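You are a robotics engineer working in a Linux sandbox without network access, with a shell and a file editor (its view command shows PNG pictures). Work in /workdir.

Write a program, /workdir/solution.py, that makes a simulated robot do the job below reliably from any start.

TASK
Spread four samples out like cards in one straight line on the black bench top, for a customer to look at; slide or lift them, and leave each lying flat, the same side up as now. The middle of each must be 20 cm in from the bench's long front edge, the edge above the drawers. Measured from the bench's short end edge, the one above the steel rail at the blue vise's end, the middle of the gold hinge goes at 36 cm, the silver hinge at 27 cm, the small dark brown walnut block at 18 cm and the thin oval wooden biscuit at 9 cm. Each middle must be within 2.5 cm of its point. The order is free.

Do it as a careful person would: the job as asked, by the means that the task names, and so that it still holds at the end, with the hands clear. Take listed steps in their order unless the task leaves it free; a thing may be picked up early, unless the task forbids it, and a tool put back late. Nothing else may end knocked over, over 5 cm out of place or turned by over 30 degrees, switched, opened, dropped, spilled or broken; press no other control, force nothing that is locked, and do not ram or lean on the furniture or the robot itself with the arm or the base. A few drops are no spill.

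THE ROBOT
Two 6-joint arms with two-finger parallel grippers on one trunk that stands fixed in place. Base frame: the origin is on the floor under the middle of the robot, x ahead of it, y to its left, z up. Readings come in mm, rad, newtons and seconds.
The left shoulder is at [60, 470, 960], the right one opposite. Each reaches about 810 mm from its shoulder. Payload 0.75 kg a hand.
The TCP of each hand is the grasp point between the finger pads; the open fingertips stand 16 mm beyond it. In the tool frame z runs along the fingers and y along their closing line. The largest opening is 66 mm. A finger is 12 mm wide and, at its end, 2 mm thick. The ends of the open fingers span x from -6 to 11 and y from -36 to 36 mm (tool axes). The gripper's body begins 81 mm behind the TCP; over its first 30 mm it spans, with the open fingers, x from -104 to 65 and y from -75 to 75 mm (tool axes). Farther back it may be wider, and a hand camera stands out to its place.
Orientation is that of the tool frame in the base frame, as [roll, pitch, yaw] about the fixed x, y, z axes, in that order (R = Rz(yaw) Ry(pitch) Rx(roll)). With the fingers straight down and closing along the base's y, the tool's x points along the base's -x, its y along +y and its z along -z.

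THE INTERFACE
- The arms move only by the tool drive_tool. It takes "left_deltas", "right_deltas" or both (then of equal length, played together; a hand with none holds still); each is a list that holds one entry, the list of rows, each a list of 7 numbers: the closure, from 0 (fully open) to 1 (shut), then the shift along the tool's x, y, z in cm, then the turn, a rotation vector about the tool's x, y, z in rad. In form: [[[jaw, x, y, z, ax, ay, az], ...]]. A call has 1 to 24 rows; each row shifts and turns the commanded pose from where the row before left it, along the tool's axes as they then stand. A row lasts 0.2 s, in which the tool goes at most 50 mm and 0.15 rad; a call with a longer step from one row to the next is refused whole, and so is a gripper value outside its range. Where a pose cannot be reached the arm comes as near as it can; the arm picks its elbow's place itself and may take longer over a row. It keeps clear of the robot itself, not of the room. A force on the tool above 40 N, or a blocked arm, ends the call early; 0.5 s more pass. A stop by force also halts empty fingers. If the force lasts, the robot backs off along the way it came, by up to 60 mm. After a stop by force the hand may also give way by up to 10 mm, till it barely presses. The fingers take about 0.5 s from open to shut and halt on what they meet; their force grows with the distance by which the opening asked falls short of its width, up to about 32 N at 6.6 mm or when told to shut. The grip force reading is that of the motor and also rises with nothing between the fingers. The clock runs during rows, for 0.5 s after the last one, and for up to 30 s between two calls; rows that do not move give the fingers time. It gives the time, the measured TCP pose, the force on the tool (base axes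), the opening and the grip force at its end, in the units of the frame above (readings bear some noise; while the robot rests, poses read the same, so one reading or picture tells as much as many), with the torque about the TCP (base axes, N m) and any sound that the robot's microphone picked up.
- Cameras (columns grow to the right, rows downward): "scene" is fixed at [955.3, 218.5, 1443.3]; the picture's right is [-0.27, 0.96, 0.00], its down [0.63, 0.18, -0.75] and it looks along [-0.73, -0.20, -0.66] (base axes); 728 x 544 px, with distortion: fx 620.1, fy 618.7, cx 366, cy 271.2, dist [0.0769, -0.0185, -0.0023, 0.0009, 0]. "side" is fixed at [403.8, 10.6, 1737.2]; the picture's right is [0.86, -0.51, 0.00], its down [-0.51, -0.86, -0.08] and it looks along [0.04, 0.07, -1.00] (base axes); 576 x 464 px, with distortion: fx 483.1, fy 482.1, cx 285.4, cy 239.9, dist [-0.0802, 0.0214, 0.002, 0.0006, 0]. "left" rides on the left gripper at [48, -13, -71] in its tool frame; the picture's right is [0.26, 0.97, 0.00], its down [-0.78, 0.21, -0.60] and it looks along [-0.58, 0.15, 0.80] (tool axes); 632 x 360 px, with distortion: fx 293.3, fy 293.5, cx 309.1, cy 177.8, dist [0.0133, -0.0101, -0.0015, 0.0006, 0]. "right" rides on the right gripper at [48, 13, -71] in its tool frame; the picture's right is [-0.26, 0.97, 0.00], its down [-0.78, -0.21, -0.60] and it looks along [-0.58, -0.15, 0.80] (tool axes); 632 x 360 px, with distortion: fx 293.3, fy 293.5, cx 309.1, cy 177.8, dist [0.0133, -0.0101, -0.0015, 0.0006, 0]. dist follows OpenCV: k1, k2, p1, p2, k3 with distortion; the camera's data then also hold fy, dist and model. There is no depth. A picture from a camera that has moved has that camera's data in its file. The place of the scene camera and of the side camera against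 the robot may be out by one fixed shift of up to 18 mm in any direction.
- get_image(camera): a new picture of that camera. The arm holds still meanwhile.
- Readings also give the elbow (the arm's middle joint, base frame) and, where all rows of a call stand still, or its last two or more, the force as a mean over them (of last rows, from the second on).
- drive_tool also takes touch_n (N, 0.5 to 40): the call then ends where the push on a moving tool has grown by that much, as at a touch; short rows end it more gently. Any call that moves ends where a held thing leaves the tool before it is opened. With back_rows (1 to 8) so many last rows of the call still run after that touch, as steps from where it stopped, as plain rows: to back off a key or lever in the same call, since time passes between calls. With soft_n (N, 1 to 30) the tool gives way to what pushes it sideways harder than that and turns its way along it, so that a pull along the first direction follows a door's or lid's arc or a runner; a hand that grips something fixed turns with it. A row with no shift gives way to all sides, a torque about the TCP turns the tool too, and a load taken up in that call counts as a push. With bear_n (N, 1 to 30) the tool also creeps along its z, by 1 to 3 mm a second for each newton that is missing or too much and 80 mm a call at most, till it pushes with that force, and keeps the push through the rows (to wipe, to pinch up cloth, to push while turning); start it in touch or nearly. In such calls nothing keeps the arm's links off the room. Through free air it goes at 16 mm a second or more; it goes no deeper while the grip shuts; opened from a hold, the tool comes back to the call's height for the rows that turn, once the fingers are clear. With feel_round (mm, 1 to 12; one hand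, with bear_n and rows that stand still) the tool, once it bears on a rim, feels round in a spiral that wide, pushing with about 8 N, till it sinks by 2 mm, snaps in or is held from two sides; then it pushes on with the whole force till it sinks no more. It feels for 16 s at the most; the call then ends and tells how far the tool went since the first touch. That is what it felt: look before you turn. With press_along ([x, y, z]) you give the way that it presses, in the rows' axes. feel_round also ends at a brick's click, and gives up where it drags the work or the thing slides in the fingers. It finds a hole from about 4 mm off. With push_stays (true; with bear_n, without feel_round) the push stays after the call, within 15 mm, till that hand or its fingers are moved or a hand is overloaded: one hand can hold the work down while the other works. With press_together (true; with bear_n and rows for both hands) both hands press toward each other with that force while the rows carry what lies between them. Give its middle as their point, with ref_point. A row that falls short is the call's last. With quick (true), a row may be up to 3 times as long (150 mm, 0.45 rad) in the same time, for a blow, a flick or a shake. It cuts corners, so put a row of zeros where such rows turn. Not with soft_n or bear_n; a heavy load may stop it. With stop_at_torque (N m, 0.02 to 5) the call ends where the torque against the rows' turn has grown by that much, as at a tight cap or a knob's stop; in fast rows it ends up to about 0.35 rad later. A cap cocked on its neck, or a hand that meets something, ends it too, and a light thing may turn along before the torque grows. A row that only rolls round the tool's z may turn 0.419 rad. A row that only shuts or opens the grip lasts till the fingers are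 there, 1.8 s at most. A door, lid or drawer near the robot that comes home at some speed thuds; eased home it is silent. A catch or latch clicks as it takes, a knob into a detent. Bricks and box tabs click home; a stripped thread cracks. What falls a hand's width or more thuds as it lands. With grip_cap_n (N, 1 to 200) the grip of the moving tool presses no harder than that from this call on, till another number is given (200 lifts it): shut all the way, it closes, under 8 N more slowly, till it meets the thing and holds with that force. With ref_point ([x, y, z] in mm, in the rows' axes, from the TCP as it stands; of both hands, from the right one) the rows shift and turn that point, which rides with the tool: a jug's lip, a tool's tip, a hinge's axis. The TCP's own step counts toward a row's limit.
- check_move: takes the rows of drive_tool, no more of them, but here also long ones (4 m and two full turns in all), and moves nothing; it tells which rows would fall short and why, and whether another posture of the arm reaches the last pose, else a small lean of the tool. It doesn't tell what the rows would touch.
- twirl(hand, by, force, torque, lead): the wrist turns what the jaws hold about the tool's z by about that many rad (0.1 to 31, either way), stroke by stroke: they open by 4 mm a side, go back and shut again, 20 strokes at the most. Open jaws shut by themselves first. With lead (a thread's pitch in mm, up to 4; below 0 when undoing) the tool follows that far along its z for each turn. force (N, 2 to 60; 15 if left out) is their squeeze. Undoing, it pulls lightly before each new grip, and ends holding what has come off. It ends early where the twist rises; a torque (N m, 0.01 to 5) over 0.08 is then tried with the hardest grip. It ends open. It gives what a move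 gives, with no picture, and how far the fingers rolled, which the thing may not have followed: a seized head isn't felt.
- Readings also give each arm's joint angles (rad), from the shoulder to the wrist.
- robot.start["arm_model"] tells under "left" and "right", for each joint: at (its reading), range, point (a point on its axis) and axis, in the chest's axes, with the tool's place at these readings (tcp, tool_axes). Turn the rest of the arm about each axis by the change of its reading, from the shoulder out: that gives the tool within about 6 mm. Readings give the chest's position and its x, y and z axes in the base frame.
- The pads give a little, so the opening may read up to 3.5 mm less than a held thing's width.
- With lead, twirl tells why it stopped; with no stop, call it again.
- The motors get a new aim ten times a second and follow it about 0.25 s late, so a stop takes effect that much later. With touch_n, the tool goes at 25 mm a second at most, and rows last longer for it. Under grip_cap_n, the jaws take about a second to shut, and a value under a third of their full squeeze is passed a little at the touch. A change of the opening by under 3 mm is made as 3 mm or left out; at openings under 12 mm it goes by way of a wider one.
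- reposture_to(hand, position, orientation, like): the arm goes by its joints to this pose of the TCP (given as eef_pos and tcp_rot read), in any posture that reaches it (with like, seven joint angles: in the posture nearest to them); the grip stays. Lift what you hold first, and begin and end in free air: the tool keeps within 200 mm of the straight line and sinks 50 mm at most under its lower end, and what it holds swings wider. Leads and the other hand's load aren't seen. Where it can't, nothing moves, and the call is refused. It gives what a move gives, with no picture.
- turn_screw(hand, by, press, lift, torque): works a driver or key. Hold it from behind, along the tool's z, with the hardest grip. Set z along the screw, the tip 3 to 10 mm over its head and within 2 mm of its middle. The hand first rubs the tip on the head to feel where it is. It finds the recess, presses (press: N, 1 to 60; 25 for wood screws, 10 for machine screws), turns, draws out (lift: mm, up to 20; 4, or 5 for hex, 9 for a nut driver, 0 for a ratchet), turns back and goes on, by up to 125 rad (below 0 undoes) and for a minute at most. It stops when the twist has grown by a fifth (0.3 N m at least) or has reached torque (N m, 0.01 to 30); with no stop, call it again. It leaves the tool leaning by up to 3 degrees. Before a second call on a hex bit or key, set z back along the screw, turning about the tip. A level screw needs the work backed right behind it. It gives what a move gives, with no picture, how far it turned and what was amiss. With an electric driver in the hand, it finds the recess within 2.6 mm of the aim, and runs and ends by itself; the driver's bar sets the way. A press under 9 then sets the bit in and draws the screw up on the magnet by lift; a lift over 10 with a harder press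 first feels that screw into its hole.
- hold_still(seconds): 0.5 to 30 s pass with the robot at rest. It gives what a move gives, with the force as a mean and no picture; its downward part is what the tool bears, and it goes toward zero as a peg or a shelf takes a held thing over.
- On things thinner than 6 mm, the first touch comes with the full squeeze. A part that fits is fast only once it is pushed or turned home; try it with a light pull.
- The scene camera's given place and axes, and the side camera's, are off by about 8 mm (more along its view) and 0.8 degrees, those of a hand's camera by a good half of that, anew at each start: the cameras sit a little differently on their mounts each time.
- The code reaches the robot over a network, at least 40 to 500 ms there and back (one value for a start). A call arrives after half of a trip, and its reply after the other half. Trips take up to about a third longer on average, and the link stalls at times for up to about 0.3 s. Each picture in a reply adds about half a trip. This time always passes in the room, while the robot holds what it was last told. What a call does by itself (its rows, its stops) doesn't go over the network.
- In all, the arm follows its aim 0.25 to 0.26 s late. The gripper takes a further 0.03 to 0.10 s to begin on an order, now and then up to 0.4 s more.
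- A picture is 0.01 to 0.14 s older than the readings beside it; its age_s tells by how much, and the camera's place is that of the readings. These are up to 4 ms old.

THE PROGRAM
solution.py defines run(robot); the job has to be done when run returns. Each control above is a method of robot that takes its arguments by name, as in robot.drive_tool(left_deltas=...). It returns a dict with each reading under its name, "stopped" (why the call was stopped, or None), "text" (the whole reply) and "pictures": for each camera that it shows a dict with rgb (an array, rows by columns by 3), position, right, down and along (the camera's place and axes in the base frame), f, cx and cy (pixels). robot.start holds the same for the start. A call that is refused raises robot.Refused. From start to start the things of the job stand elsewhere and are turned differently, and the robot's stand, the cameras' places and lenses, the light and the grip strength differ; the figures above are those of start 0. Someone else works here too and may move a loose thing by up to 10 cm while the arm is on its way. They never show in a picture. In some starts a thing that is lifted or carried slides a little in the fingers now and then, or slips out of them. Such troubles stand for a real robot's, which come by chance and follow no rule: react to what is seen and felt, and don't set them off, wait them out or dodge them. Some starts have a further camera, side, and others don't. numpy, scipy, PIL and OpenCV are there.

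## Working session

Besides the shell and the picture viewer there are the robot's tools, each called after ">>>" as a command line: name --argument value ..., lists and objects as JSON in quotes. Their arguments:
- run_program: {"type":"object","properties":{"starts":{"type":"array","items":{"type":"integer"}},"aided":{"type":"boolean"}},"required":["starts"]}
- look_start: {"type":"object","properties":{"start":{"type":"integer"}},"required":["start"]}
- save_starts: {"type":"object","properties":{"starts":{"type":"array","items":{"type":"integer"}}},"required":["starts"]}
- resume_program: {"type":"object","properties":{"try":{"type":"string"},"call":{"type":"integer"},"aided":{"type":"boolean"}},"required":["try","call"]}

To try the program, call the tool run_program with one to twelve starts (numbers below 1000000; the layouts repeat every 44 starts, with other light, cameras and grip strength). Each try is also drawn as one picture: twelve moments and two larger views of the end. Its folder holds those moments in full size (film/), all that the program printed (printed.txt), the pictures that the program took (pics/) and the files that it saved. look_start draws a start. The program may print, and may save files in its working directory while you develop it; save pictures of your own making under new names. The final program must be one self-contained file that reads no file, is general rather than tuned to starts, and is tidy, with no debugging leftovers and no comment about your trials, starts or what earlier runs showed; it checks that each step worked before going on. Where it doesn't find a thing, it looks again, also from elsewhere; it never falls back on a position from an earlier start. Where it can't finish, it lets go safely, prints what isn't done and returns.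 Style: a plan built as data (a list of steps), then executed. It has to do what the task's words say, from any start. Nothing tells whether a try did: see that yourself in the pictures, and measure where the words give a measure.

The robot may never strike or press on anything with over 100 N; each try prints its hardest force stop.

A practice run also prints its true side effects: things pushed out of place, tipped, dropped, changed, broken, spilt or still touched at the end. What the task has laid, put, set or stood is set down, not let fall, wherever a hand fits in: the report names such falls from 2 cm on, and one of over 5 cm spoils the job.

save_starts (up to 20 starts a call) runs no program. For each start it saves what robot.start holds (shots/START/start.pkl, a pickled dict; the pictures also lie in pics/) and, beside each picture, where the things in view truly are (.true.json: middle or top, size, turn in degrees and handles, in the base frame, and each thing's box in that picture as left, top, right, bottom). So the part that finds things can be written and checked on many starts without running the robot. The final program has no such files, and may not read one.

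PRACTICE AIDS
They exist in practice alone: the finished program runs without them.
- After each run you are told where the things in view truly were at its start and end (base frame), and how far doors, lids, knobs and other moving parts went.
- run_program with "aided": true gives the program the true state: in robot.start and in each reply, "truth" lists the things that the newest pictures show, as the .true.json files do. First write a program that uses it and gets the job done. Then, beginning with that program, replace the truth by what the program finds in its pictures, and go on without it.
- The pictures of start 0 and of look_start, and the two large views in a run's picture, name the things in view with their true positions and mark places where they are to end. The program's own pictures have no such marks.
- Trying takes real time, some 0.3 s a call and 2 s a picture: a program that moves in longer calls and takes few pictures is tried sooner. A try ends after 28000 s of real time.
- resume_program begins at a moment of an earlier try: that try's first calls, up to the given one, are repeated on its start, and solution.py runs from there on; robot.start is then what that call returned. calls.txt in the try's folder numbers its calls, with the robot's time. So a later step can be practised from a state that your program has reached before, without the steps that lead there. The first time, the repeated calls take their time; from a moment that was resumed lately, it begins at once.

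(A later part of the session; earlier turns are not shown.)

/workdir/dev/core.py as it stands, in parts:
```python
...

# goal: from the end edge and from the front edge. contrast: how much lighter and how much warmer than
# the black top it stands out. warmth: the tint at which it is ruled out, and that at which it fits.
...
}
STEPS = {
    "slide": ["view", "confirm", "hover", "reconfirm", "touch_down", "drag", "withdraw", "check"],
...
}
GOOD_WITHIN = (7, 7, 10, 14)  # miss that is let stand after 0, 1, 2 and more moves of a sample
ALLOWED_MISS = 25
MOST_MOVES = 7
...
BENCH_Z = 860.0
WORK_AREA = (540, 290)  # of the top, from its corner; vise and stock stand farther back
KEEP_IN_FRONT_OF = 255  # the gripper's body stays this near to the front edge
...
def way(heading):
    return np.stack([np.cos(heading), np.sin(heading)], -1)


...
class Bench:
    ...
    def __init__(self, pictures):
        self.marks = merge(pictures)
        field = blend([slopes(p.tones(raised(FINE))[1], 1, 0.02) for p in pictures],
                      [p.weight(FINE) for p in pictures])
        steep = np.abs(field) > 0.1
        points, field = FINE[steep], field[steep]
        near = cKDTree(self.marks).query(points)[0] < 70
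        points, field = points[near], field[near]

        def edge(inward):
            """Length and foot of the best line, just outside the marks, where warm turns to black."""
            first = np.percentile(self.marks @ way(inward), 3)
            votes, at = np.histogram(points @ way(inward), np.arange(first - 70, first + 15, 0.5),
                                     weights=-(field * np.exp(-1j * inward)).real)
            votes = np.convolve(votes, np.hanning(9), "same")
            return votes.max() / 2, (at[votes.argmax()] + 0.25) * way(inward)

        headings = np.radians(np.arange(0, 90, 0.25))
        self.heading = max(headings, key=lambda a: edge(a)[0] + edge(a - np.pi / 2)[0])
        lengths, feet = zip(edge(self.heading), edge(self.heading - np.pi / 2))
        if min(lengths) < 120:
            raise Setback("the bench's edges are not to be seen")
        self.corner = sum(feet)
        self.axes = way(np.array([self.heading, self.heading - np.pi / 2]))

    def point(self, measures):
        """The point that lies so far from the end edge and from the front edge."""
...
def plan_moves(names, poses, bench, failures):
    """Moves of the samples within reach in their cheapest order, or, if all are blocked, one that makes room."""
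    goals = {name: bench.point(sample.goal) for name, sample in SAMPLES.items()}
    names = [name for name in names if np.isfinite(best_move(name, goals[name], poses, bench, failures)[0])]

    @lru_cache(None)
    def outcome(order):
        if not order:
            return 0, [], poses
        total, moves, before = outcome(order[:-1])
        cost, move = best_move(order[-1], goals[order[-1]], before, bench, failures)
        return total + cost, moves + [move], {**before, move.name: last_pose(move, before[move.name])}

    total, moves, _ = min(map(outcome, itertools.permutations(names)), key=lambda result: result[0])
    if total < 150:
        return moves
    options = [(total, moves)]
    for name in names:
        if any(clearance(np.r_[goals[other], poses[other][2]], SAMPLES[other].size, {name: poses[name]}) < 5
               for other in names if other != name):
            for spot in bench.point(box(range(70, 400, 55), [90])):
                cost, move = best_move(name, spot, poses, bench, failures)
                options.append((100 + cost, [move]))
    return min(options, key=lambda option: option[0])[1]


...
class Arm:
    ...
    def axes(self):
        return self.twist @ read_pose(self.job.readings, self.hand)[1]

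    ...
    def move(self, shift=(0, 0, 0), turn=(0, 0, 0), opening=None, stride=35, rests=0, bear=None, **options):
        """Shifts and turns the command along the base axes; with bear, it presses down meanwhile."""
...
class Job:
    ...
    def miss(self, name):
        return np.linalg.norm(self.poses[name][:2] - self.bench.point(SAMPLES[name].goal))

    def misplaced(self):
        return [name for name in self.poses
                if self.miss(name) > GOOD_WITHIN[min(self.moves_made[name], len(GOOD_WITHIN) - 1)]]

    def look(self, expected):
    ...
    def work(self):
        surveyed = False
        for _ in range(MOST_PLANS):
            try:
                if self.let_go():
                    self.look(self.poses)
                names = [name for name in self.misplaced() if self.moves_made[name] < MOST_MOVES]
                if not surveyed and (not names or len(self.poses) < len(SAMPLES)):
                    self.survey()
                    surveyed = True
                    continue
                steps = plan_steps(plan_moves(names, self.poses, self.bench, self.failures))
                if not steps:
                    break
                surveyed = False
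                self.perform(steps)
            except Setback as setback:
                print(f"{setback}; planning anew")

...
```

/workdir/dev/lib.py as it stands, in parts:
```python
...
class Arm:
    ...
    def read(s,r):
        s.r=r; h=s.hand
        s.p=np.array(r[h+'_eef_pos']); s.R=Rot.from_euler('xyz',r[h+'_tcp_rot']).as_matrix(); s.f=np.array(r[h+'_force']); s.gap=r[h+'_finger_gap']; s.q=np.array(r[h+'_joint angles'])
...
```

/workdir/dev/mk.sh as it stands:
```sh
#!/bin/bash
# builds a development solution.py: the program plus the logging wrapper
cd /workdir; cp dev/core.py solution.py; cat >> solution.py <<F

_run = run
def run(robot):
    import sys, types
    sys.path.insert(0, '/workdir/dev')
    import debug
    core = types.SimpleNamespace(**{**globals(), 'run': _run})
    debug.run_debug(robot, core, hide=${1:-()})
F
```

>>> run_program --starts '[100,101,102,103,104,105,106,107]'

```text
start 100: the program ran to its end; ended at 156 s after 141 calls; force stops 0; side effects: none; picture: runs/013_start100/film.png
truly, at the start (base frame, mm): hinge middle [542.0, 243.0, 863.0], turned -45.0 degrees; side bench front strip top [795.0, 478.0, 860.0], turned -45.0 degrees; hinge middle [445.0, 202.0, 863.0], turned 45.0 degrees; walnut block middle [428.0, 110.0, 868.0], turned -45.0 degrees; joining biscuit middle [334.0, 89.0, 862.0], turned -45.0 degrees; vise crank middle [544.0, -63.0, 955.0], turned to 3960.0 degrees (shut 0.0, open 6750.0); vise jaw middle [603.0, -122.0, 972.0], slid to 44.0 (shut 0.0, open 75.0); pine block middle [658.0, 78.0, 892.0], turned -42.0 degrees
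truly, at the end (base frame, mm): hinge middle [619.0, 176.0, 863.0], turned -45.0 degrees; side bench front strip top [795.0, 478.0, 860.0], turned -45.0 degrees; hinge middle [553.0, 127.0, 863.0], turned 45.0 degrees; walnut block middle [479.0, 57.0, 868.0], turned -128.0 degrees; joining biscuit middle [419.0, -11.0, 862.0], turned -43.0 degrees; vise crank middle [544.0, -63.0, 955.0], turned to 3960.0 degrees (shut 0.0, open 6750.0); vise jaw middle [603.0, -122.0, 972.0], slid to 44.0 (shut 0.0, open 75.0); pine block middle [658.0, 78.0, 892.0], turned -42.0 degrees
truly, parts that move: vise crank turns from 0 (shut) to 6750 (open) degrees: 3960 at the start, 3960 to 3960 on the way, 3960 at the end; vise jaw slides from 0 (shut) to 75 (open) mm: 44 at the start, 44 to 44 on the way, 44 at the end; right top drawer slides from 0 (shut) to 420 (open) mm: 0 at the start, 0 to 0 on the way, 0 at the end; right middle drawer slides from 0 (shut) to 420 (open) mm: 0 at the start, 0 to 0 on the way, 0 at the end
done: the gold hinge lies 2 mm from its point
done: the silver hinge lies 3 mm from its point
done: the walnut block lies 4 mm from its point
done: the biscuit lies 3 mm from its point

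start 101: the program ran to its end; ended at 214 s after 175 calls; force stops 0; side effects: none; picture: runs/013_start101/film.png
truly, at the start (base frame, mm): hinge middle [589.0, 191.0, 863.0], turned -45.0 degrees; side bench front strip top [831.0, 442.0, 860.0], turned -45.0 degrees; hinge middle [481.0, 161.0, 863.0], turned 45.0 degrees; walnut block middle [375.0, 91.0, 868.0], turned -45.0 degrees; joining biscuit middle [371.0, -8.0, 862.0], turned -45.0 degrees; vise crank middle [579.0, -98.0, 955.0], turned to 3960.0 degrees (shut 0.0, open 6750.0); vise jaw middle [638.0, -157.0, 972.0], slid to 44.0 (shut 0.0, open 75.0); pine block middle [693.0, 43.0, 892.0], turned -42.0 degrees; shop rag middle [483.0, -299.0, 685.0], its own corners [[379.0, -207.0, 616.0], [564.0, -400.0, 616.0], [581.0, -378.0, 618.0], [396.0, -202.0, 619.0]], 13% lying open
truly, at the end (base frame, mm): hinge middle [656.0, 139.0, 863.0], turned -46.0 degrees; side bench front strip top [831.0, 442.0, 860.0], turned -45.0 degrees; hinge middle [589.0, 89.0, 863.0], turned 44.0 degrees; walnut block middle [518.0, 20.0, 868.0], turned 40.0 degrees; joining biscuit middle [453.0, -44.0, 862.0], turned -46.0 degrees; vise crank middle [579.0, -98.0, 955.0], turned to 3960.0 degrees (shut 0.0, open 6750.0); vise jaw middle [638.0, -157.0, 972.0], slid to 44.0 (shut 0.0, open 75.0)
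truly, parts that move: vise crank turns from 0 (shut) to 6750 (open) degrees: 3960 at the start, 3960 to 3960 on the way, 3960 at the end; vise jaw slides from 0 (shut) to 75 (open) mm: 44 at the start, 44 to 44 on the way, 44 at the end; right top drawer slides from 0 (shut) to 420 (open) mm: 0 at the start, 0 to 0 on the way, 0 at the end; right middle drawer slides from 0 (shut) to 420 (open) mm: 0 at the start, 0 to 0 on the way, 0 at the end
the walnut block does not lie as expected (8 mm off); planning anew
done: the gold hinge lies 2 mm from its point
done: the silver hinge lies 4 mm from its point
done: the walnut block lies 2 mm from its point
done: the biscuit lies 0 mm from its point

start 102: the program ran to its end; ended at 183 s after 146 calls; force stops 0; side effects: none; picture: runs/013_start102/film.png
truly, at the start (base frame, mm): hinge middle [565.0, 196.0, 863.0], turned -45.0 degrees; side bench front strip top [831.0, 442.0, 860.0], turned -45.0 degrees; hinge middle [506.0, 160.0, 863.0], turned 45.0 degrees; walnut block middle [461.0, 77.0, 868.0], turned -45.0 degrees; joining biscuit middle [358.0, 93.0, 862.0], turned -45.0 degrees; vise crank middle [579.0, -98.0, 955.0], turned to 3960.0 degrees (shut 0.0, open 6750.0); vise jaw middle [638.0, -157.0, 972.0], slid to 44.0 (shut 0.0, open 75.0); pine block middle [693.0, 43.0, 892.0], turned -42.0 degrees; shop rag middle [483.0, -299.0, 685.0], its own corners [[379.0, -207.0, 616.0], [564.0, -400.0, 616.0], [581.0, -378.0, 618.0], [396.0, -202.0, 619.0]], 13% lying open
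truly, at the end (base frame, mm): hinge middle [657.0, 141.0, 863.0], turned -46.0 degrees; side bench front strip top [831.0, 442.0, 860.0], turned -45.0 degrees; hinge middle [595.0, 98.0, 863.0], turned 45.0 degrees; walnut block middle [522.0, 23.0, 868.0], turned -60.0 degrees; joining biscuit middle [457.0, -43.0, 862.0], turned -45.0 degrees; vise crank middle [579.0, -98.0, 955.0], turned to 3960.0 degrees (shut 0.0, open 6750.0); vise jaw middle [638.0, -157.0, 972.0], slid to 44.0 (shut 0.0, open 75.0)
truly, parts that move: vise crank turns from 0 (shut) to 6750 (open) degrees: 3960 at the start, 3960 to 3960 on the way, 3960 at the end; vise jaw slides from 0 (shut) to 75 (open) mm: 44 at the start, 44 to 44 on the way, 44 at the end; right top drawer slides from 0 (shut) to 420 (open) mm: 0 at the start, 0 to 0 on the way, 0 at the end; right cleat screw slides from 0 (shut) to 24 (open) mm: -0 at the start, -0 to -0 on the way, -0 at the end; right middle drawer slides from 0 (shut) to 420 (open) mm: 0 at the start, 0 to 0 on the way, 0 at the end
done: the gold hinge lies 2 mm from its point
done: the silver hinge lies 4 mm from its point
done: the walnut block lies 2 mm from its point
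done: the biscuit lies 3 mm from its point

start 103: the program ran to its end; ended at 166 s after 149 calls; force stops 0; side effects: none; picture: runs/013_start103/film.png
truly, at the start (base frame, mm): hinge middle [548.0, 176.0, 863.0], turned -45.0 degrees; side bench front strip top [795.0, 407.0, 860.0], turned -45.0 degrees; hinge middle [448.0, 100.0, 863.0], turned 45.0 degrees; walnut block middle [355.0, 100.0, 868.0], turned -45.0 degrees; joining biscuit middle [322.0, -33.0, 862.0], turned -45.0 degrees; vise crank middle [544.0, -134.0, 955.0], turned to 3960.0 degrees (shut 0.0, open 6750.0); vise jaw middle [603.0, -193.0, 972.0], slid to 44.0 (shut 0.0, open 75.0); pine block middle [658.0, 7.0, 892.0], turned -42.0 degrees; shop rag middle [447.0, -334.0, 685.0], its own corners [[343.0, -242.0, 616.0], [528.0, -436.0, 616.0], [546.0, -414.0, 618.0], [360.0, -238.0, 619.0]], 13% lying open; glue tray middle [742.0, -78.0, 866.0], turned -45.0 degrees
truly, at the end (base frame, mm): hinge middle [625.0, 107.0, 863.0], turned -45.0 degrees; side bench front strip top [795.0, 407.0, 860.0], turned -45.0 degrees; hinge middle [556.0, 60.0, 863.0], turned 45.0 degrees; walnut block middle [484.0, -18.0, 868.0], turned -69.0 degrees; joining biscuit middle [424.0, -80.0, 862.0], turned -44.0 degrees; vise crank middle [544.0, -134.0, 955.0], turned to 3960.0 degrees (shut 0.0, open 6750.0); vise jaw middle [603.0, -193.0, 972.0], slid to 44.0 (shut 0.0, open 75.0)
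truly, parts that move: vise crank turns from 0 (shut) to 6750 (open) degrees: 3960 at the start, 3960 to 3960 on the way, 3960 at the end; vise jaw slides from 0 (shut) to 75 (open) mm: 44 at the start, 44 to 44 on the way, 44 at the end; right top drawer slides from 0 (shut) to 420 (open) mm: 0 at the start, 0 to 0 on the way, 0 at the end; right middle drawer slides from 0 (shut) to 420 (open) mm: 0 at the start, 0 to 0 on the way, 0 at the end
done: the gold hinge lies 2 mm from its point
done: the silver hinge lies 3 mm from its point
done: the walnut block lies 4 mm from its point
done: the biscuit lies 2 mm from its point

start 104: the program ran to its end; ended at 184 s after 162 calls; force stops 0; side effects: none; picture: runs/013_start104/film.png
truly, at the start (base frame, mm): hinge middle [597.0, 213.0, 863.0], turned -45.0 degrees; side bench front strip top [831.0, 442.0, 860.0], turned -45.0 degrees; hinge middle [498.0, 158.0, 863.0], turned 45.0 degrees; walnut block middle [399.0, 122.0, 868.0], turned -45.0 degrees; joining biscuit middle [344.0, 37.0, 862.0], turned -45.0 degrees; vise crank middle [579.0, -98.0, 955.0], turned to 3960.0 degrees (shut 0.0, open 6750.0); vise jaw middle [638.0, -157.0, 972.0], slid to 44.0 (shut 0.0, open 75.0); pine block middle [693.0, 43.0, 892.0], turned -42.0 degrees; shop rag middle [483.0, -299.0, 685.0], its own corners [[379.0, -207.0, 616.0], [564.0, -400.0, 616.0], [581.0, -378.0, 618.0], [396.0, -202.0, 619.0]], 13% lying open
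truly, at the end (base frame, mm): hinge middle [653.0, 142.0, 863.0], turned -45.0 degrees; side bench front strip top [831.0, 442.0, 860.0], turned -45.0 degrees; hinge middle [589.0, 80.0, 863.0], turned -5.0 degrees; walnut block middle [522.0, 16.0, 868.0], turned 39.0 degrees; joining biscuit middle [456.0, -45.0, 862.0], turned -45.0 degrees; vise crank middle [579.0, -98.0, 955.0], turned to 3960.0 degrees (shut 0.0, open 6750.0); vise jaw middle [638.0, -157.0, 972.0], slid to 44.0 (shut 0.0, open 75.0)
truly, parts that move: vise crank turns from 0 (shut) to 6750 (open) degrees: 3960 at the start, 3960 to 3960 on the way, 3960 at the end; vise jaw slides from 0 (shut) to 75 (open) mm: 44 at the start, 44 to 44 on the way, 44 at the end; right top drawer slides from 0 (shut) to 420 (open) mm: 0 at the start, 0 to 0 on the way, 0 at the end; right middle drawer slides from 0 (shut) to 420 (open) mm: 0 at the start, 0 to 0 on the way, 0 at the end
the silver hinge does not lie as expected (75 mm off); planning anew
done: the gold hinge lies 3 mm from its point
done: the silver hinge lies 6 mm from its point
done: the walnut block lies 6 mm from its point
done: the biscuit lies 3 mm from its point

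start 105: the program ran to its end; ended at 194 s after 148 calls; force stops 0; side effects: none; picture: runs/013_start105/film.png
truly, at the start (base frame, mm): hinge middle [594.0, 259.0, 863.0], turned -45.0 degrees; side bench front strip top [831.0, 513.0, 860.0], turned -45.0 degrees; hinge middle [488.0, 190.0, 863.0], turned 45.0 degrees; walnut block middle [426.0, 60.0, 868.0], turned -45.0 degrees; joining biscuit middle [322.0, 142.0, 862.0], turned -45.0 degrees; vise crank middle [579.0, -27.0, 955.0], turned to 3960.0 degrees (shut 0.0, open 6750.0); vise jaw middle [638.0, -87.0, 972.0], slid to 44.0 (shut 0.0, open 75.0)
truly, at the end (base frame, mm): hinge middle [659.0, 215.0, 863.0], turned -46.0 degrees; side bench front strip top [831.0, 513.0, 860.0], turned -45.0 degrees; hinge middle [590.0, 161.0, 863.0], turned 45.0 degrees; walnut block middle [520.0, 98.0, 868.0], turned 41.0 degrees; joining biscuit middle [455.0, 23.0, 862.0], turned -45.0 degrees; vise crank middle [579.0, -27.0, 955.0], turned to 3960.0 degrees (shut 0.0, open 6750.0); vise jaw middle [638.0, -87.0, 972.0], slid to 44.0 (shut 0.0, open 75.0)
truly, parts that move: vise crank turns from 0 (shut) to 6750 (open) degrees: 3960 at the start, 3960 to 3960 on the way, 3960 at the end; vise jaw slides from 0 (shut) to 75 (open) mm: 44 at the start, 44 to 44 on the way, 44 at the end; right top drawer slides from 0 (shut) to 420 (open) mm: 0 at the start, 0 to 0 on the way, 0 at the end; right middle drawer slides from 0 (shut) to 420 (open) mm: 0 at the start, 0 to 0 on the way, 0 at the end
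done: the gold hinge lies 4 mm from its point
done: the silver hinge lies 6 mm from its point
done: the walnut block lies 6 mm from its point
done: the biscuit lies 4 mm from its point

start 106: the program ran to its end; ended at 215 s after 171 calls; force stops 0; side effects: none; picture: runs/013_start106/film.png
truly, at the start (base frame, mm): hinge middle [566.0, 226.0, 863.0], turned -45.0 degrees; side bench front strip top [795.0, 478.0, 860.0], turned -45.0 degrees; hinge middle [454.0, 190.0, 863.0], turned 45.0 degrees; walnut block middle [305.0, 138.0, 868.0], turned -45.0 degrees; joining biscuit middle [317.0, 31.0, 862.0], turned -45.0 degrees; vise crank middle [544.0, -63.0, 955.0], turned to 3960.0 degrees (shut 0.0, open 6750.0); vise jaw middle [603.0, -122.0, 972.0], slid to 44.0 (shut 0.0, open 75.0); pine block middle [658.0, 78.0, 892.0], turned -42.0 degrees
truly, at the end (base frame, mm): hinge middle [630.0, 190.0, 863.0], turned -9.0 degrees; side bench front strip top [795.0, 478.0, 860.0], turned -45.0 degrees; hinge middle [557.0, 130.0, 863.0], turned 45.0 degrees; walnut block middle [485.0, 56.0, 868.0], turned 41.0 degrees; joining biscuit middle [421.0, -8.0, 862.0], turned -44.0 degrees; vise crank middle [544.0, -63.0, 955.0], turned to 3960.0 degrees (shut 0.0, open 6750.0); vise jaw middle [603.0, -122.0, 972.0], slid to 44.0 (shut 0.0, open 75.0); pine block middle [658.0, 78.0, 892.0], turned -42.0 degrees
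truly, parts that move: vise crank turns from 0 (shut) to 6750 (open) degrees: 3960 at the start, 3960 to 3960 on the way, 3960 at the end; vise jaw slides from 0 (shut) to 75 (open) mm: 44 at the start, 44 to 44 on the way, 44 at the end
the gold hinge does not lie as expected (106 mm off); planning anew
done: the gold hinge lies 7 mm from its point
done: the silver hinge lies 3 mm from its point
done: the walnut block lies 0 mm from its point
done: the biscuit lies 0 mm from its point

start 107: the program ran to its end; ended at 204 s after 179 calls; force stops 0; side effects: none; picture: runs/013_start107/film.png
truly, at the start (base frame, mm): hinge middle [583.0, 222.0, 863.0], turned -45.0 degrees; side bench front strip top [831.0, 442.0, 860.0], turned -45.0 degrees; hinge middle [476.0, 175.0, 863.0], turned 45.0 degrees; walnut block middle [341.0, 105.0, 868.0], turned -45.0 degrees; joining biscuit middle [291.0, 46.0, 862.0], turned -45.0 degrees; vise crank middle [579.0, -98.0, 955.0], turned to 3960.0 degrees (shut 0.0, open 6750.0); vise jaw middle [638.0, -157.0, 972.0], slid to 44.0 (shut 0.0, open 75.0); pine block middle [693.0, 43.0, 892.0], turned -42.0 degrees; shop rag middle [483.0, -299.0, 685.0], its own corners [[379.0, -207.0, 616.0], [564.0, -400.0, 616.0], [581.0, -378.0, 618.0], [396.0, -202.0, 619.0]], 13% lying open
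truly, at the end (base frame, mm): hinge middle [657.0, 142.0, 863.0], turned -45.0 degrees; side bench front strip top [831.0, 442.0, 860.0], turned -45.0 degrees; hinge middle [589.0, 90.0, 863.0], turned 45.0 degrees; walnut block middle [518.0, 19.0, 868.0], turned 40.0 degrees; joining biscuit middle [450.0, -49.0, 862.0], turned -46.0 degrees; vise crank middle [579.0, -98.0, 955.0], turned to 3960.0 degrees (shut 0.0, open 6750.0); vise jaw middle [638.0, -157.0, 972.0], slid to 44.0 (shut 0.0, open 75.0)
truly, parts that move: vise crank turns from 0 (shut) to 6750 (open) degrees: 3960 at the start, 3960 to 3960 on the way, 3960 at the end; vise jaw slides from 0 (shut) to 75 (open) mm: 44 at the start, 44 to 44 on the way, 44 at the end; right top drawer slides from 0 (shut) to 420 (open) mm: 0 at the start, 0 to 0 on the way, 0 at the end
the walnut block does not lie as expected (9 mm off); planning anew
done: the gold hinge lies 6 mm from its point
done: the silver hinge lies 4 mm from its point
done: the walnut block lies 2 mm from its point
done: the biscuit lies 4 mm from its point
```

```bash
cd /workdir && ls runs/013_start100 runs/013_start100/film | head -40; cmp dev/core.py solution.py && echo same; cat > dev/meas.py <<'E'
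import sys,numpy as np
U=np.array([1,1])/2**.5; V=np.array([1,-1])/2**.5
G=[(360,200),(270,200),(180,200),(90,200)]
# line: start crank_x crank_y  gx gy gyaw  sx sy syaw  wx wy  bx by
for l in sys.stdin:
    if not l.strip(): continue
    s,cx,cy,gx,gy,ga,sx,sy,sa,wx,wy,bx,by=map(float,l.split())
    C=np.round((np.array([cx,cy])-(332,-133))/35.355)*35.355
    o=f'{int(s)}:'
    for n,p,a,g in zip('gswb',[(gx,gy),(sx,sy),(wx,wy),(bx,by)],[ga,sa,None,None],G):
        goal=C+g[0]*U+g[1]*V; p=np.array(p); o+=f'  {n} '
        if a is not None: o+='%.1f (leaf %.1f)'%(np.linalg.norm(p-13.5*np.array([np.cos(np.radians(a)),np.sin(np.radians(a))])-goal),np.linalg.norm(p-goal))
        else: o+='%.1f'%np.linalg.norm(p-goal)
    print(o)
E
python dev/meas.py <<'E'
100 544 -63 619 176 -45 553 127 45 479 57 419 -11
101 579 -98 656 139 -46 589 89 44 518 20 453 -44
102 579 -98 657 141 -46 595 98 45 522 23 457 -43
103 544 -134 625 107 -45 556 60 45 484 -18 424 -80
104 579 -98 653 142 -45 589 80 -5 522 16 456 -45
105 579 -27 659 215 -46 590 161 45 520 98 455 23
106 544 -63 630 190 -9 557 130 45 485 56 421 -8
107 579 -98 657 142 -45 589 90 45 518 19 450 -49
E
```

```text
runs/013_start100:
calls.txt
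film
film.png
pics
printed.txt
solution.py

runs/013_start100/film:
00_0s.png
01_25s.png
02_36s.png
03_52s.png
04_62s.png
05_73s.png
06_85s.png
07_91s.png
08_109s.png
09_126s.png
10_143s.png
11_156s.png
same
100:  g 2.2 (leaf 13.4)  s 2.9 (leaf 10.9)  w 1.9  b 4.3
101:  g 3.2 (leaf 15.7)  s 5.3 (leaf 10.1)  w 2.2  b 1.6
102:  g 4.7 (leaf 15.5)  s 6.7 (leaf 20.1)  w 6.1  b 4.5
103:  g 8.1 (leaf 18.0)  s 2.2 (leaf 15.6)  w 5.0  b 7.2
104:  g 3.1 (leaf 11.5)  s 5.6 (leaf 10.4)  w 7.8  b 4.3
105:  g 8.3 (leaf 16.1)  s 4.2 (leaf 11.5)  w 7.2  b 5.8
106:  g 11.9 (leaf 22.7)  s 3.0 (leaf 15.9)  w 4.2  b 3.9
107:  g 5.0 (leaf 15.0)  s 4.4 (leaf 10.5)  w 2.9  b 7.0
```

View /workdir/runs/013_start106/film.png

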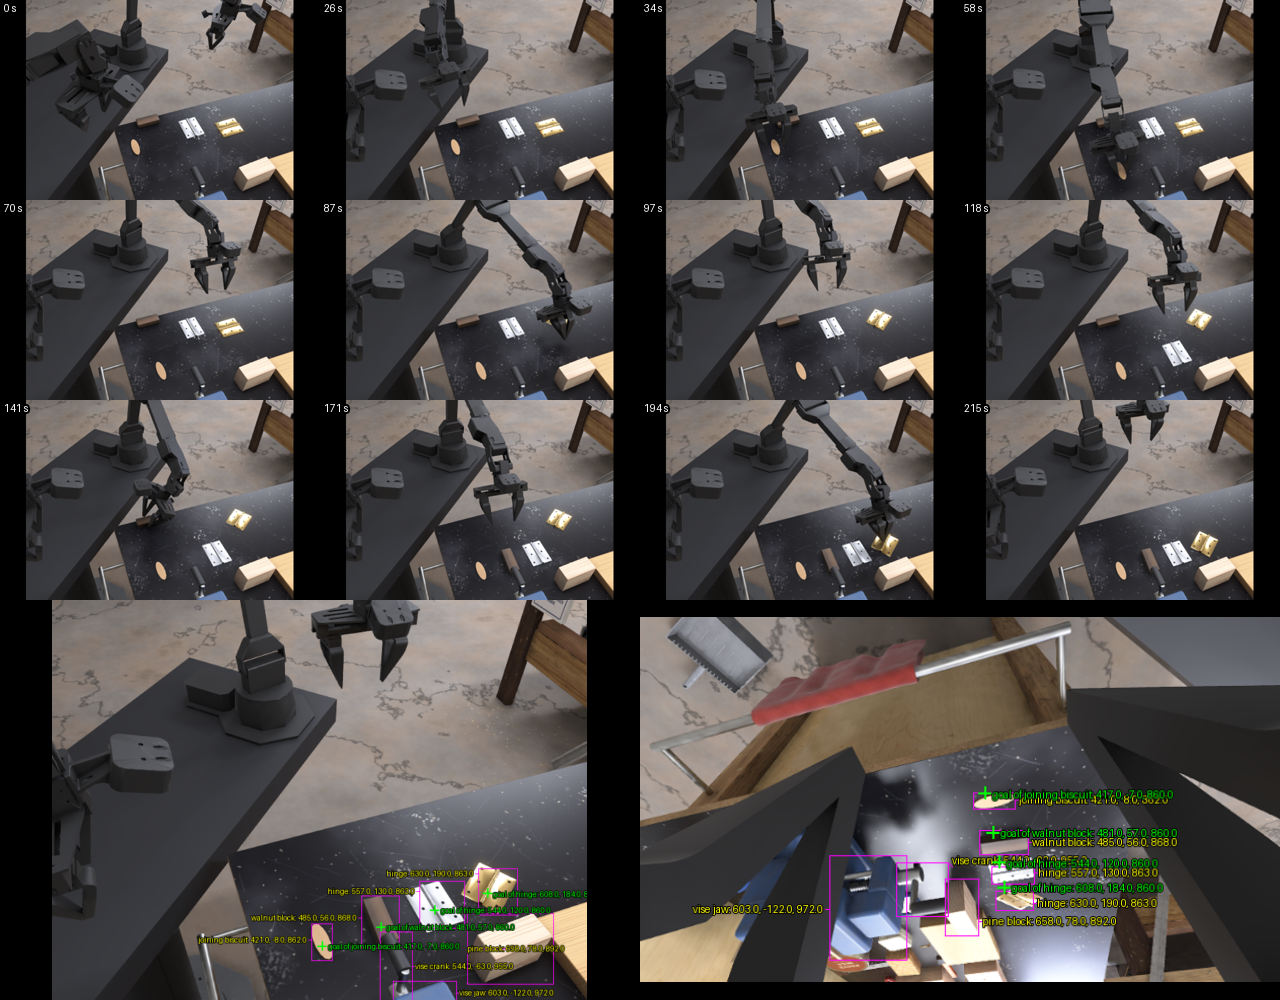

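```bash
cd /workdir && cp dev/core.py dev/core_v4.py && python - <<'E'
s=open('dev/core.py').read()
def rep(a,b,n=1):
    global s
    assert s.count(a)==n,(a,s.count(a)); s=s.replace(a,b)
a=s.index('# goal: from the end edge'); b=s.index('STEPS = {')
s=s[:a]+'''# goal: from the end edge and from the front edge. slack: the miss that is not worth another move.
# contrast: how much lighter and how much warmer than the black top it stands out.
# warmth: the tint at which it is ruled out, and that at which it fits.
Sample = namedtuple("Sample", "goal slack size form contrast warmth")
SAMPLES = {
    "gold hinge": Sample((360, 200), 5, (76, 61, 2), "hinge", (1, 1), (0.08, 0.2)),
    "silver hinge": Sample((270, 200), 5, (76, 61, 2), "hinge", (1, 0), (0.2, 0.09)),
    "walnut block": Sample((180, 200), 9, (75, 30, 16), "block", (0.3, 1), (0.03, 0.14)),
    "biscuit": Sample((90, 200), 9, (60, 22, 4), "oval", (1, 1), (0, 0.08)),
}
'''+s[b:]
rep('GOOD_WITHIN = (7, 7, 10, 14)  # miss that is let stand after 0, 1, 2 and more moves of a sample\n','')
rep('''        return [name for name in self.poses
                if self.miss(name) > GOOD_WITHIN[min(self.moves_made[name], len(GOOD_WITHIN) - 1)]]
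''','''        """The samples that are worth another move. The slack grows for one that is hard to place."""
        return [name for name in self.poses if self.moves_made[name] < MOST_MOVES
                and self.miss(name) > SAMPLES[name].slack + 2 * max(0, self.moves_made[name] - 2)]
''')
rep('''names = [name for name in self.misplaced() if self.moves_made[name] < MOST_MOVES]''','names = self.misplaced()')
rep('''        self.corner = sum(feet)
        self.axes = way(np.array([self.heading, self.heading - np.pi / 2]))
''','''        self.axes = way(np.array([self.heading, self.heading - np.pi / 2]))
        self.corner = sum(feet) - EDGE_MARGIN * self.axes.sum(0)
''')
rep('''WORK_AREA = (540, 290)''','''EDGE_MARGIN = 1.3  # in a picture, the black begins this far inside the edges
WORK_AREA = (540, 290)''')
rep('"""Moves of the samples within reach in their cheapest order, or, if all are blocked, one that makes room."""','"""The moves within reach in their cheapest order or, if every order is blocked, one that makes room."""')
open('dev/core.py','w').write(s)
E
awk 'length>112 {print FILENAME": "FNR": "length}' dev/core.py; bash dev/mk.sh
```

```text
(no output)
```

>>> run_program --starts '[106,48,67,46,79,73,78,102]' --aided true

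```text
start 106: the program ran to its end; ended at 218 s after 174 calls; force stops 0; side effects: none; picture: runs/014_start106/film.png
truly, at the start (base frame, mm): hinge middle [566.0, 226.0, 863.0], turned -45.0 degrees; side bench front strip top [795.0, 478.0, 860.0], turned -45.0 degrees; hinge middle [454.0, 190.0, 863.0], turned 45.0 degrees; walnut block middle [305.0, 138.0, 868.0], turned -45.0 degrees; joining biscuit middle [317.0, 31.0, 862.0], turned -45.0 degrees; vise crank middle [544.0, -63.0, 955.0], turned to 3960.0 degrees (shut 0.0, open 6750.0); vise jaw middle [603.0, -122.0, 972.0], slid to 44.0 (shut 0.0, open 75.0); pine block middle [658.0, 78.0, 892.0], turned -42.0 degrees
truly, at the end (base frame, mm): hinge middle [625.0, 177.0, 863.0], turned -45.0 degrees; side bench front strip top [795.0, 478.0, 860.0], turned -45.0 degrees; hinge middle [558.0, 130.0, 863.0], turned 45.0 degrees; walnut block middle [483.0, 58.0, 868.0], turned 40.0 degrees; joining biscuit middle [418.0, -9.0, 862.0], turned -40.0 degrees; vise crank middle [544.0, -63.0, 955.0], turned to 3960.0 degrees (shut 0.0, open 6750.0); vise jaw middle [603.0, -122.0, 972.0], slid to 44.0 (shut 0.0, open 75.0); pine block middle [658.0, 78.0, 892.0], turned -42.0 degrees
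truly, parts that move: vise crank turns from 0 (shut) to 6750 (open) degrees: 3960 at the start, 3960 to 3960 on the way, 3960 at the end; vise jaw slides from 0 (shut) to 75 (open) mm: 44 at the start, 44 to 44 on the way, 44 at the end
done: the gold hinge lies 4 mm from its point
done: the silver hinge lies 0 mm from its point
done: the walnut block lies 2 mm from its point
done: the biscuit lies 2 mm from its point

start 48: the program ran to its end; ended at 213 s after 175 calls; force stops 0; side effects: none; picture: runs/014_start48/film.png
truly, at the start (base frame, mm): hinge middle [645.0, 160.0, 863.0], turned -45.0 degrees; side bench front strip top [866.0, 407.0, 860.0], turned -45.0 degrees; hinge middle [511.0, 128.0, 863.0], turned 45.0 degrees; walnut block middle [373.0, 29.0, 868.0], turned -45.0 degrees; joining biscuit middle [412.0, -64.0, 862.0], turned -45.0 degrees; vise crank middle [615.0, -133.0, 955.0], turned to 3960.0 degrees (shut 0.0, open 6750.0); vise jaw middle [674.0, -193.0, 972.0], slid to 44.0 (shut 0.0, open 75.0); shop rag middle [518.0, -334.0, 685.0], its own corners [[414.0, -242.0, 616.0], [599.0, -436.0, 616.0], [616.0, -414.0, 618.0], [431.0, -237.0, 619.0]], 13% lying open
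truly, at the end (base frame, mm): hinge middle [690.0, 108.0, 863.0], turned -44.0 degrees; side bench front strip top [866.0, 407.0, 860.0], turned -45.0 degrees; hinge middle [626.0, 55.0, 863.0], turned 46.0 degrees; walnut block middle [552.0, -15.0, 868.0], turned -60.0 degrees; joining biscuit middle [492.0, -76.0, 862.0], turned -50.0 degrees; vise crank middle [615.0, -133.0, 955.0], turned to 3960.0 degrees (shut 0.0, open 6750.0)
truly, parts that move: vise crank turns from 0 (shut) to 6750 (open) degrees: 3960 at the start, 3960 to 3960 on the way, 3960 at the end; vise jaw slides from 0 (shut) to 75 (open) mm: 44 at the start, 44 to 44 on the way, 44 at the end; right top drawer slides from 0 (shut) to 420 (open) mm: 0 at the start, 0 to 0 on the way, 0 at the end; right middle drawer slides from 0 (shut) to 420 (open) mm: 0 at the start, 0 to 0 on the way, 0 at the end
done: the gold hinge lies 4 mm from its point
done: the silver hinge lies 4 mm from its point
done: the walnut block lies 2 mm from its point
done: the biscuit lies 4 mm from its point

start 67: the program ran to its end; ended at 205 s after 179 calls; force stops 0; side effects: none; picture: runs/014_start67/film.png
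truly, at the start (base frame, mm): hinge middle [638.0, 145.0, 863.0], turned -45.0 degrees; side bench front strip top [866.0, 407.0, 860.0], turned -45.0 degrees; hinge middle [549.0, 104.0, 863.0], turned 45.0 degrees; walnut block middle [470.0, -12.0, 868.0], turned -45.0 degrees; joining biscuit middle [308.0, -13.0, 862.0], turned -45.0 degrees; vise crank middle [614.0, -134.0, 955.0], turned to 3960.0 degrees (shut 0.0, open 6750.0); vise jaw middle [674.0, -193.0, 972.0], slid to 44.0 (shut 0.0, open 75.0); pine block middle [728.0, 7.0, 892.0], turned -42.0 degrees; shop rag middle [518.0, -334.0, 685.0], its own corners [[414.0, -242.0, 616.0], [599.0, -436.0, 616.0], [616.0, -414.0, 618.0], [431.0, -238.0, 619.0]], 13% lying open
truly, at the end (base frame, mm): hinge middle [689.0, 107.0, 863.0], turned -45.0 degrees; side bench front strip top [866.0, 407.0, 860.0], turned -45.0 degrees; hinge middle [622.0, 58.0, 863.0], turned 45.0 degrees; walnut block middle [551.0, -14.0, 868.0], turned -60.0 degrees; joining biscuit middle [487.0, -77.0, 862.0], turned -159.0 degrees; vise crank middle [614.0, -134.0, 955.0], turned to 3960.0 degrees (shut 0.0, open 6750.0); vise jaw middle [674.0, -193.0, 972.0], slid to 44.0 (shut 0.0, open 75.0)
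truly, parts that move: vise crank turns from 0 (shut) to 6750 (open) degrees: 3960 at the start, 3960 to 3960 on the way, 3960 at the end; vise jaw slides from 0 (shut) to 75 (open) mm: 44 at the start, 44 to 44 on the way, 44 at the end; right top drawer slides from 0 (shut) to 420 (open) mm: 0 at the start, 0 to 0 on the way, 0 at the end
the biscuit does not lie as expected (11 mm off); planning anew
done: the gold hinge lies 4 mm from its point
done: the silver hinge lies 2 mm from its point
done: the walnut block lies 2 mm from its point
done: the biscuit lies 3 mm from its point

start 46: the program ran to its end; ended at 224 s after 168 calls; force stops 0; side effects: none; picture: runs/014_start46/film.png
truly, at the start (base frame, mm): hinge middle [603.0, 111.0, 863.0], turned -45.0 degrees; hinge middle [484.0, 118.0, 863.0], turned 45.0 degrees; walnut block middle [363.0, 12.0, 868.0], turned -45.0 degrees; joining biscuit middle [346.0, -120.0, 862.0], turned -45.0 degrees; vise crank middle [579.0, -169.0, 955.0], turned to 3960.0 degrees (shut 0.0, open 6750.0); vise jaw middle [638.0, -228.0, 972.0], slid to 44.0 (shut 0.0, open 75.0); pine block middle [693.0, -28.0, 892.0], turned -42.0 degrees
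truly, at the end (base frame, mm): hinge middle [655.0, 72.0, 863.0], turned -46.0 degrees; side bench front strip top [831.0, 371.0, 860.0], turned -45.0 degrees; hinge middle [589.0, 22.0, 863.0], turned 44.0 degrees; walnut block middle [518.0, -51.0, 868.0], turned -68.0 degrees; joining biscuit middle [453.0, -112.0, 862.0], turned -30.0 degrees; vise crank middle [579.0, -169.0, 955.0], turned to 3960.0 degrees (shut 0.0, open 6750.0); vise jaw middle [638.0, -228.0, 972.0], slid to 44.0 (shut 0.0, open 75.0)
truly, parts that move: vise crank turns from 0 (shut) to 6750 (open) degrees: 3960 at the start, 3960 to 3960 on the way, 3960 at the end; vise jaw slides from 0 (shut) to 75 (open) mm: 44 at the start, 44 to 44 on the way, 44 at the end; right top drawer slides from 0 (shut) to 420 (open) mm: 0 at the start, 0 to 0 on the way, 0 at the end; right middle drawer slides from 0 (shut) to 420 (open) mm: 0 at the start, 0 to 0 on the way, 0 at the end
done: the gold hinge lies 3 mm from its point
done: the silver hinge lies 4 mm from its point
done: the walnut block lies 0 mm from its point
done: the biscuit lies 3 mm from its point

start 79: the program ran to its end; ended at 196 s after 165 calls; force stops 0; side effects: none; picture: runs/014_start79/film.png
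truly, at the start (base frame, mm): hinge middle [567.0, 122.0, 863.0], turned -45.0 degrees; side bench front strip top [831.0, 371.0, 860.0], turned -45.0 degrees; hinge middle [467.0, 79.0, 863.0], turned 45.0 degrees; walnut block middle [458.0, -88.0, 868.0], turned -45.0 degrees; joining biscuit middle [329.0, -50.0, 862.0], turned -45.0 degrees; vise crank middle [579.0, -169.0, 955.0], turned to 3960.0 degrees (shut 0.0, open 6750.0); vise jaw middle [638.0, -228.0, 972.0], slid to 44.0 (shut 0.0, open 75.0)
truly, at the end (base frame, mm): hinge middle [649.0, 65.0, 863.0], turned -56.0 degrees; side bench front strip top [831.0, 371.0, 860.0], turned -45.0 degrees; hinge middle [585.0, 23.0, 863.0], turned 47.0 degrees; walnut block middle [515.0, -47.0, 868.0], turned -68.0 degrees; joining biscuit middle [450.0, -118.0, 862.0], turned -160.0 degrees; vise crank middle [579.0, -169.0, 955.0], turned to 3960.0 degrees (shut 0.0, open 6750.0); vise jaw middle [638.0, -228.0, 972.0], slid to 44.0 (shut 0.0, open 75.0)
truly, parts that move: vise crank turns from 0 (shut) to 6750 (open) degrees: 3960 at the start, 3960 to 3960 on the way, 3960 at the end; vise jaw slides from 0 (shut) to 75 (open) mm: 44 at the start, 44 to 44 on the way, 44 at the end; right top drawer slides from 0 (shut) to 420 (open) mm: 0 at the start, 0 to 0 on the way, 0 at the end; right middle drawer slides from 0 (shut) to 420 (open) mm: 0 at the start, 0 to 0 on the way, 0 at the end
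the gold hinge does not lie as expected (82 mm off); planning anew
done: the gold hinge lies 4 mm from its point
done: the silver hinge lies 4 mm from its point
done: the walnut block lies 2 mm from its point
done: the biscuit lies 6 mm from its point

start 73: the program ran to its end; ended at 184 s after 147 calls; force stops 0; side effects: none; picture: runs/014_start73/film.png
truly, at the start (base frame, mm): hinge middle [510.0, 172.0, 863.0], turned -45.0 degrees; side bench front strip top [795.0, 478.0, 860.0], turned -45.0 degrees; hinge middle [418.0, 134.0, 863.0], turned 45.0 degrees; walnut block middle [434.0, -7.0, 868.0], turned -45.0 degrees; joining biscuit middle [353.0, -32.0, 862.0], turned -45.0 degrees; vise crank middle [544.0, -63.0, 955.0], turned to 3960.0 degrees (shut 0.0, open 6750.0); vise jaw middle [603.0, -122.0, 972.0], slid to 44.0 (shut 0.0, open 75.0); pine block middle [658.0, 78.0, 892.0], turned -42.0 degrees
truly, at the end (base frame, mm): hinge middle [617.0, 169.0, 863.0], turned -45.0 degrees; side bench front strip top [795.0, 478.0, 860.0], turned -45.0 degrees; hinge middle [552.0, 125.0, 863.0], turned 45.0 degrees; walnut block middle [478.0, 51.0, 868.0], turned -45.0 degrees; joining biscuit middle [418.0, -10.0, 862.0], turned -44.0 degrees; vise crank middle [544.0, -63.0, 955.0], turned to 3960.0 degrees (shut 0.0, open 6750.0); vise jaw middle [603.0, -122.0, 972.0], slid to 44.0 (shut 0.0, open 75.0); pine block middle [658.0, 78.0, 892.0], turned -42.0 degrees
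truly, parts that move: vise crank turns from 0 (shut) to 6750 (open) degrees: 3960 at the start, 3960 to 3960 on the way, 3960 at the end; vise jaw slides from 0 (shut) to 75 (open) mm: 44 at the start, 44 to 44 on the way, 44 at the end; right top drawer slides from 0 (shut) to 420 (open) mm: 0 at the start, 0 to 0 on the way, 0 at the end; right cleat screw slides from 0 (shut) to 24 (open) mm: -0 at the start, -0 to -0 on the way, -0 at the end
done: the gold hinge lies 4 mm from its point
done: the silver hinge lies 4 mm from its point
done: the walnut block lies 4 mm from its point
done: the biscuit lies 0 mm from its point

start 78: the program ran to its end; ended at 166 s after 129 calls; force stops 0; side effects: none; picture: runs/014_start78/film.png
truly, at the start (base frame, mm): hinge middle [640.0, 244.0, 863.0], turned -45.0 degrees; side bench front strip top [866.0, 477.0, 860.0], turned -45.0 degrees; hinge middle [524.0, 228.0, 863.0], turned 45.0 degrees; walnut block middle [464.0, 25.0, 868.0], turned -45.0 degrees; joining biscuit middle [322.0, 62.0, 862.0], turned -45.0 degrees; vise crank middle [614.0, -63.0, 955.0], turned to 3960.0 degrees (shut 0.0, open 6750.0); vise jaw middle [674.0, -122.0, 972.0], slid to 44.0 (shut 0.0, open 75.0); shop rag middle [518.0, -263.0, 685.0], its own corners [[414.0, -171.0, 616.0], [599.0, -365.0, 616.0], [616.0, -343.0, 618.0], [431.0, -167.0, 619.0]], 13% lying open; pine block middle [728.0, 78.0, 892.0], turned -42.0 degrees
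truly, at the end (base frame, mm): hinge middle [686.0, 178.0, 863.0], turned -45.0 degrees; side bench front strip top [866.0, 477.0, 860.0], turned -45.0 degrees; hinge middle [623.0, 132.0, 863.0], turned 44.0 degrees; walnut block middle [546.0, 54.0, 868.0], turned -45.0 degrees; joining biscuit middle [493.0, -10.0, 862.0], turned -43.0 degrees; vise crank middle [614.0, -63.0, 955.0], turned to 3960.0 degrees (shut 0.0, open 6750.0)
truly, parts that move: vise crank turns from 0 (shut) to 6750 (open) degrees: 3960 at the start, 3960 to 3960 on the way, 3960 at the end; vise jaw slides from 0 (shut) to 75 (open) mm: 44 at the start, 44 to 44 on the way, 44 at the end; right top drawer slides from 0 (shut) to 420 (open) mm: 0 at the start, 0 to 0 on the way, 0 at the end; right middle drawer slides from 0 (shut) to 420 (open) mm: 0 at the start, 0 to 0 on the way, 0 at the end
done: the gold hinge lies 3 mm from its point
done: the silver hinge lies 2 mm from its point
done: the walnut block lies 4 mm from its point
done: the biscuit lies 4 mm from its point

start 102: the program ran to its end; ended at 186 s after 146 calls; force stops 0; side effects: none; picture: runs/014_start102/film.png
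truly, at the start (base frame, mm): hinge middle [565.0, 196.0, 863.0], turned -45.0 degrees; side bench front strip top [831.0, 442.0, 860.0], turned -45.0 degrees; hinge middle [506.0, 160.0, 863.0], turned 45.0 degrees; walnut block middle [461.0, 77.0, 868.0], turned -45.0 degrees; joining biscuit middle [358.0, 93.0, 862.0], turned -45.0 degrees; vise crank middle [579.0, -98.0, 955.0], turned to 3960.0 degrees (shut 0.0, open 6750.0); vise jaw middle [638.0, -157.0, 972.0], slid to 44.0 (shut 0.0, open 75.0); pine block middle [693.0, 43.0, 892.0], turned -42.0 degrees; shop rag middle [483.0, -299.0, 685.0], its own corners [[379.0, -207.0, 616.0], [564.0, -400.0, 616.0], [581.0, -378.0, 618.0], [396.0, -202.0, 619.0]], 13% lying open
truly, at the end (base frame, mm): hinge middle [654.0, 142.0, 863.0], turned -46.0 degrees; side bench front strip top [831.0, 442.0, 860.0], turned -45.0 degrees; hinge middle [592.0, 96.0, 863.0], turned 45.0 degrees; walnut block middle [519.0, 21.0, 868.0], turned -60.0 degrees; joining biscuit middle [454.0, -46.0, 862.0], turned -46.0 degrees; vise crank middle [579.0, -98.0, 955.0], turned to 3960.0 degrees (shut 0.0, open 6750.0); vise jaw middle [638.0, -157.0, 972.0], slid to 44.0 (shut 0.0, open 75.0)
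truly, parts that move: vise crank turns from 0 (shut) to 6750 (open) degrees: 3960 at the start, 3960 to 3960 on the way, 3960 at the end; vise jaw slides from 0 (shut) to 75 (open) mm: 44 at the start, 44 to 44 on the way, 44 at the end; right top drawer slides from 0 (shut) to 420 (open) mm: 0 at the start, 0 to 0 on the way, 0 at the end; right cleat screw slides from 0 (shut) to 24 (open) mm: -0 at the start, -0 to -0 on the way, -0 at the end; right middle drawer slides from 0 (shut) to 420 (open) mm: 0 at the start, 0 to 0 on the way, 0 at the end
done: the gold hinge lies 2 mm from its point
done: the silver hinge lies 2 mm from its point
done: the walnut block lies 0 mm from its point
done: the biscuit lies 3 mm from its point
```

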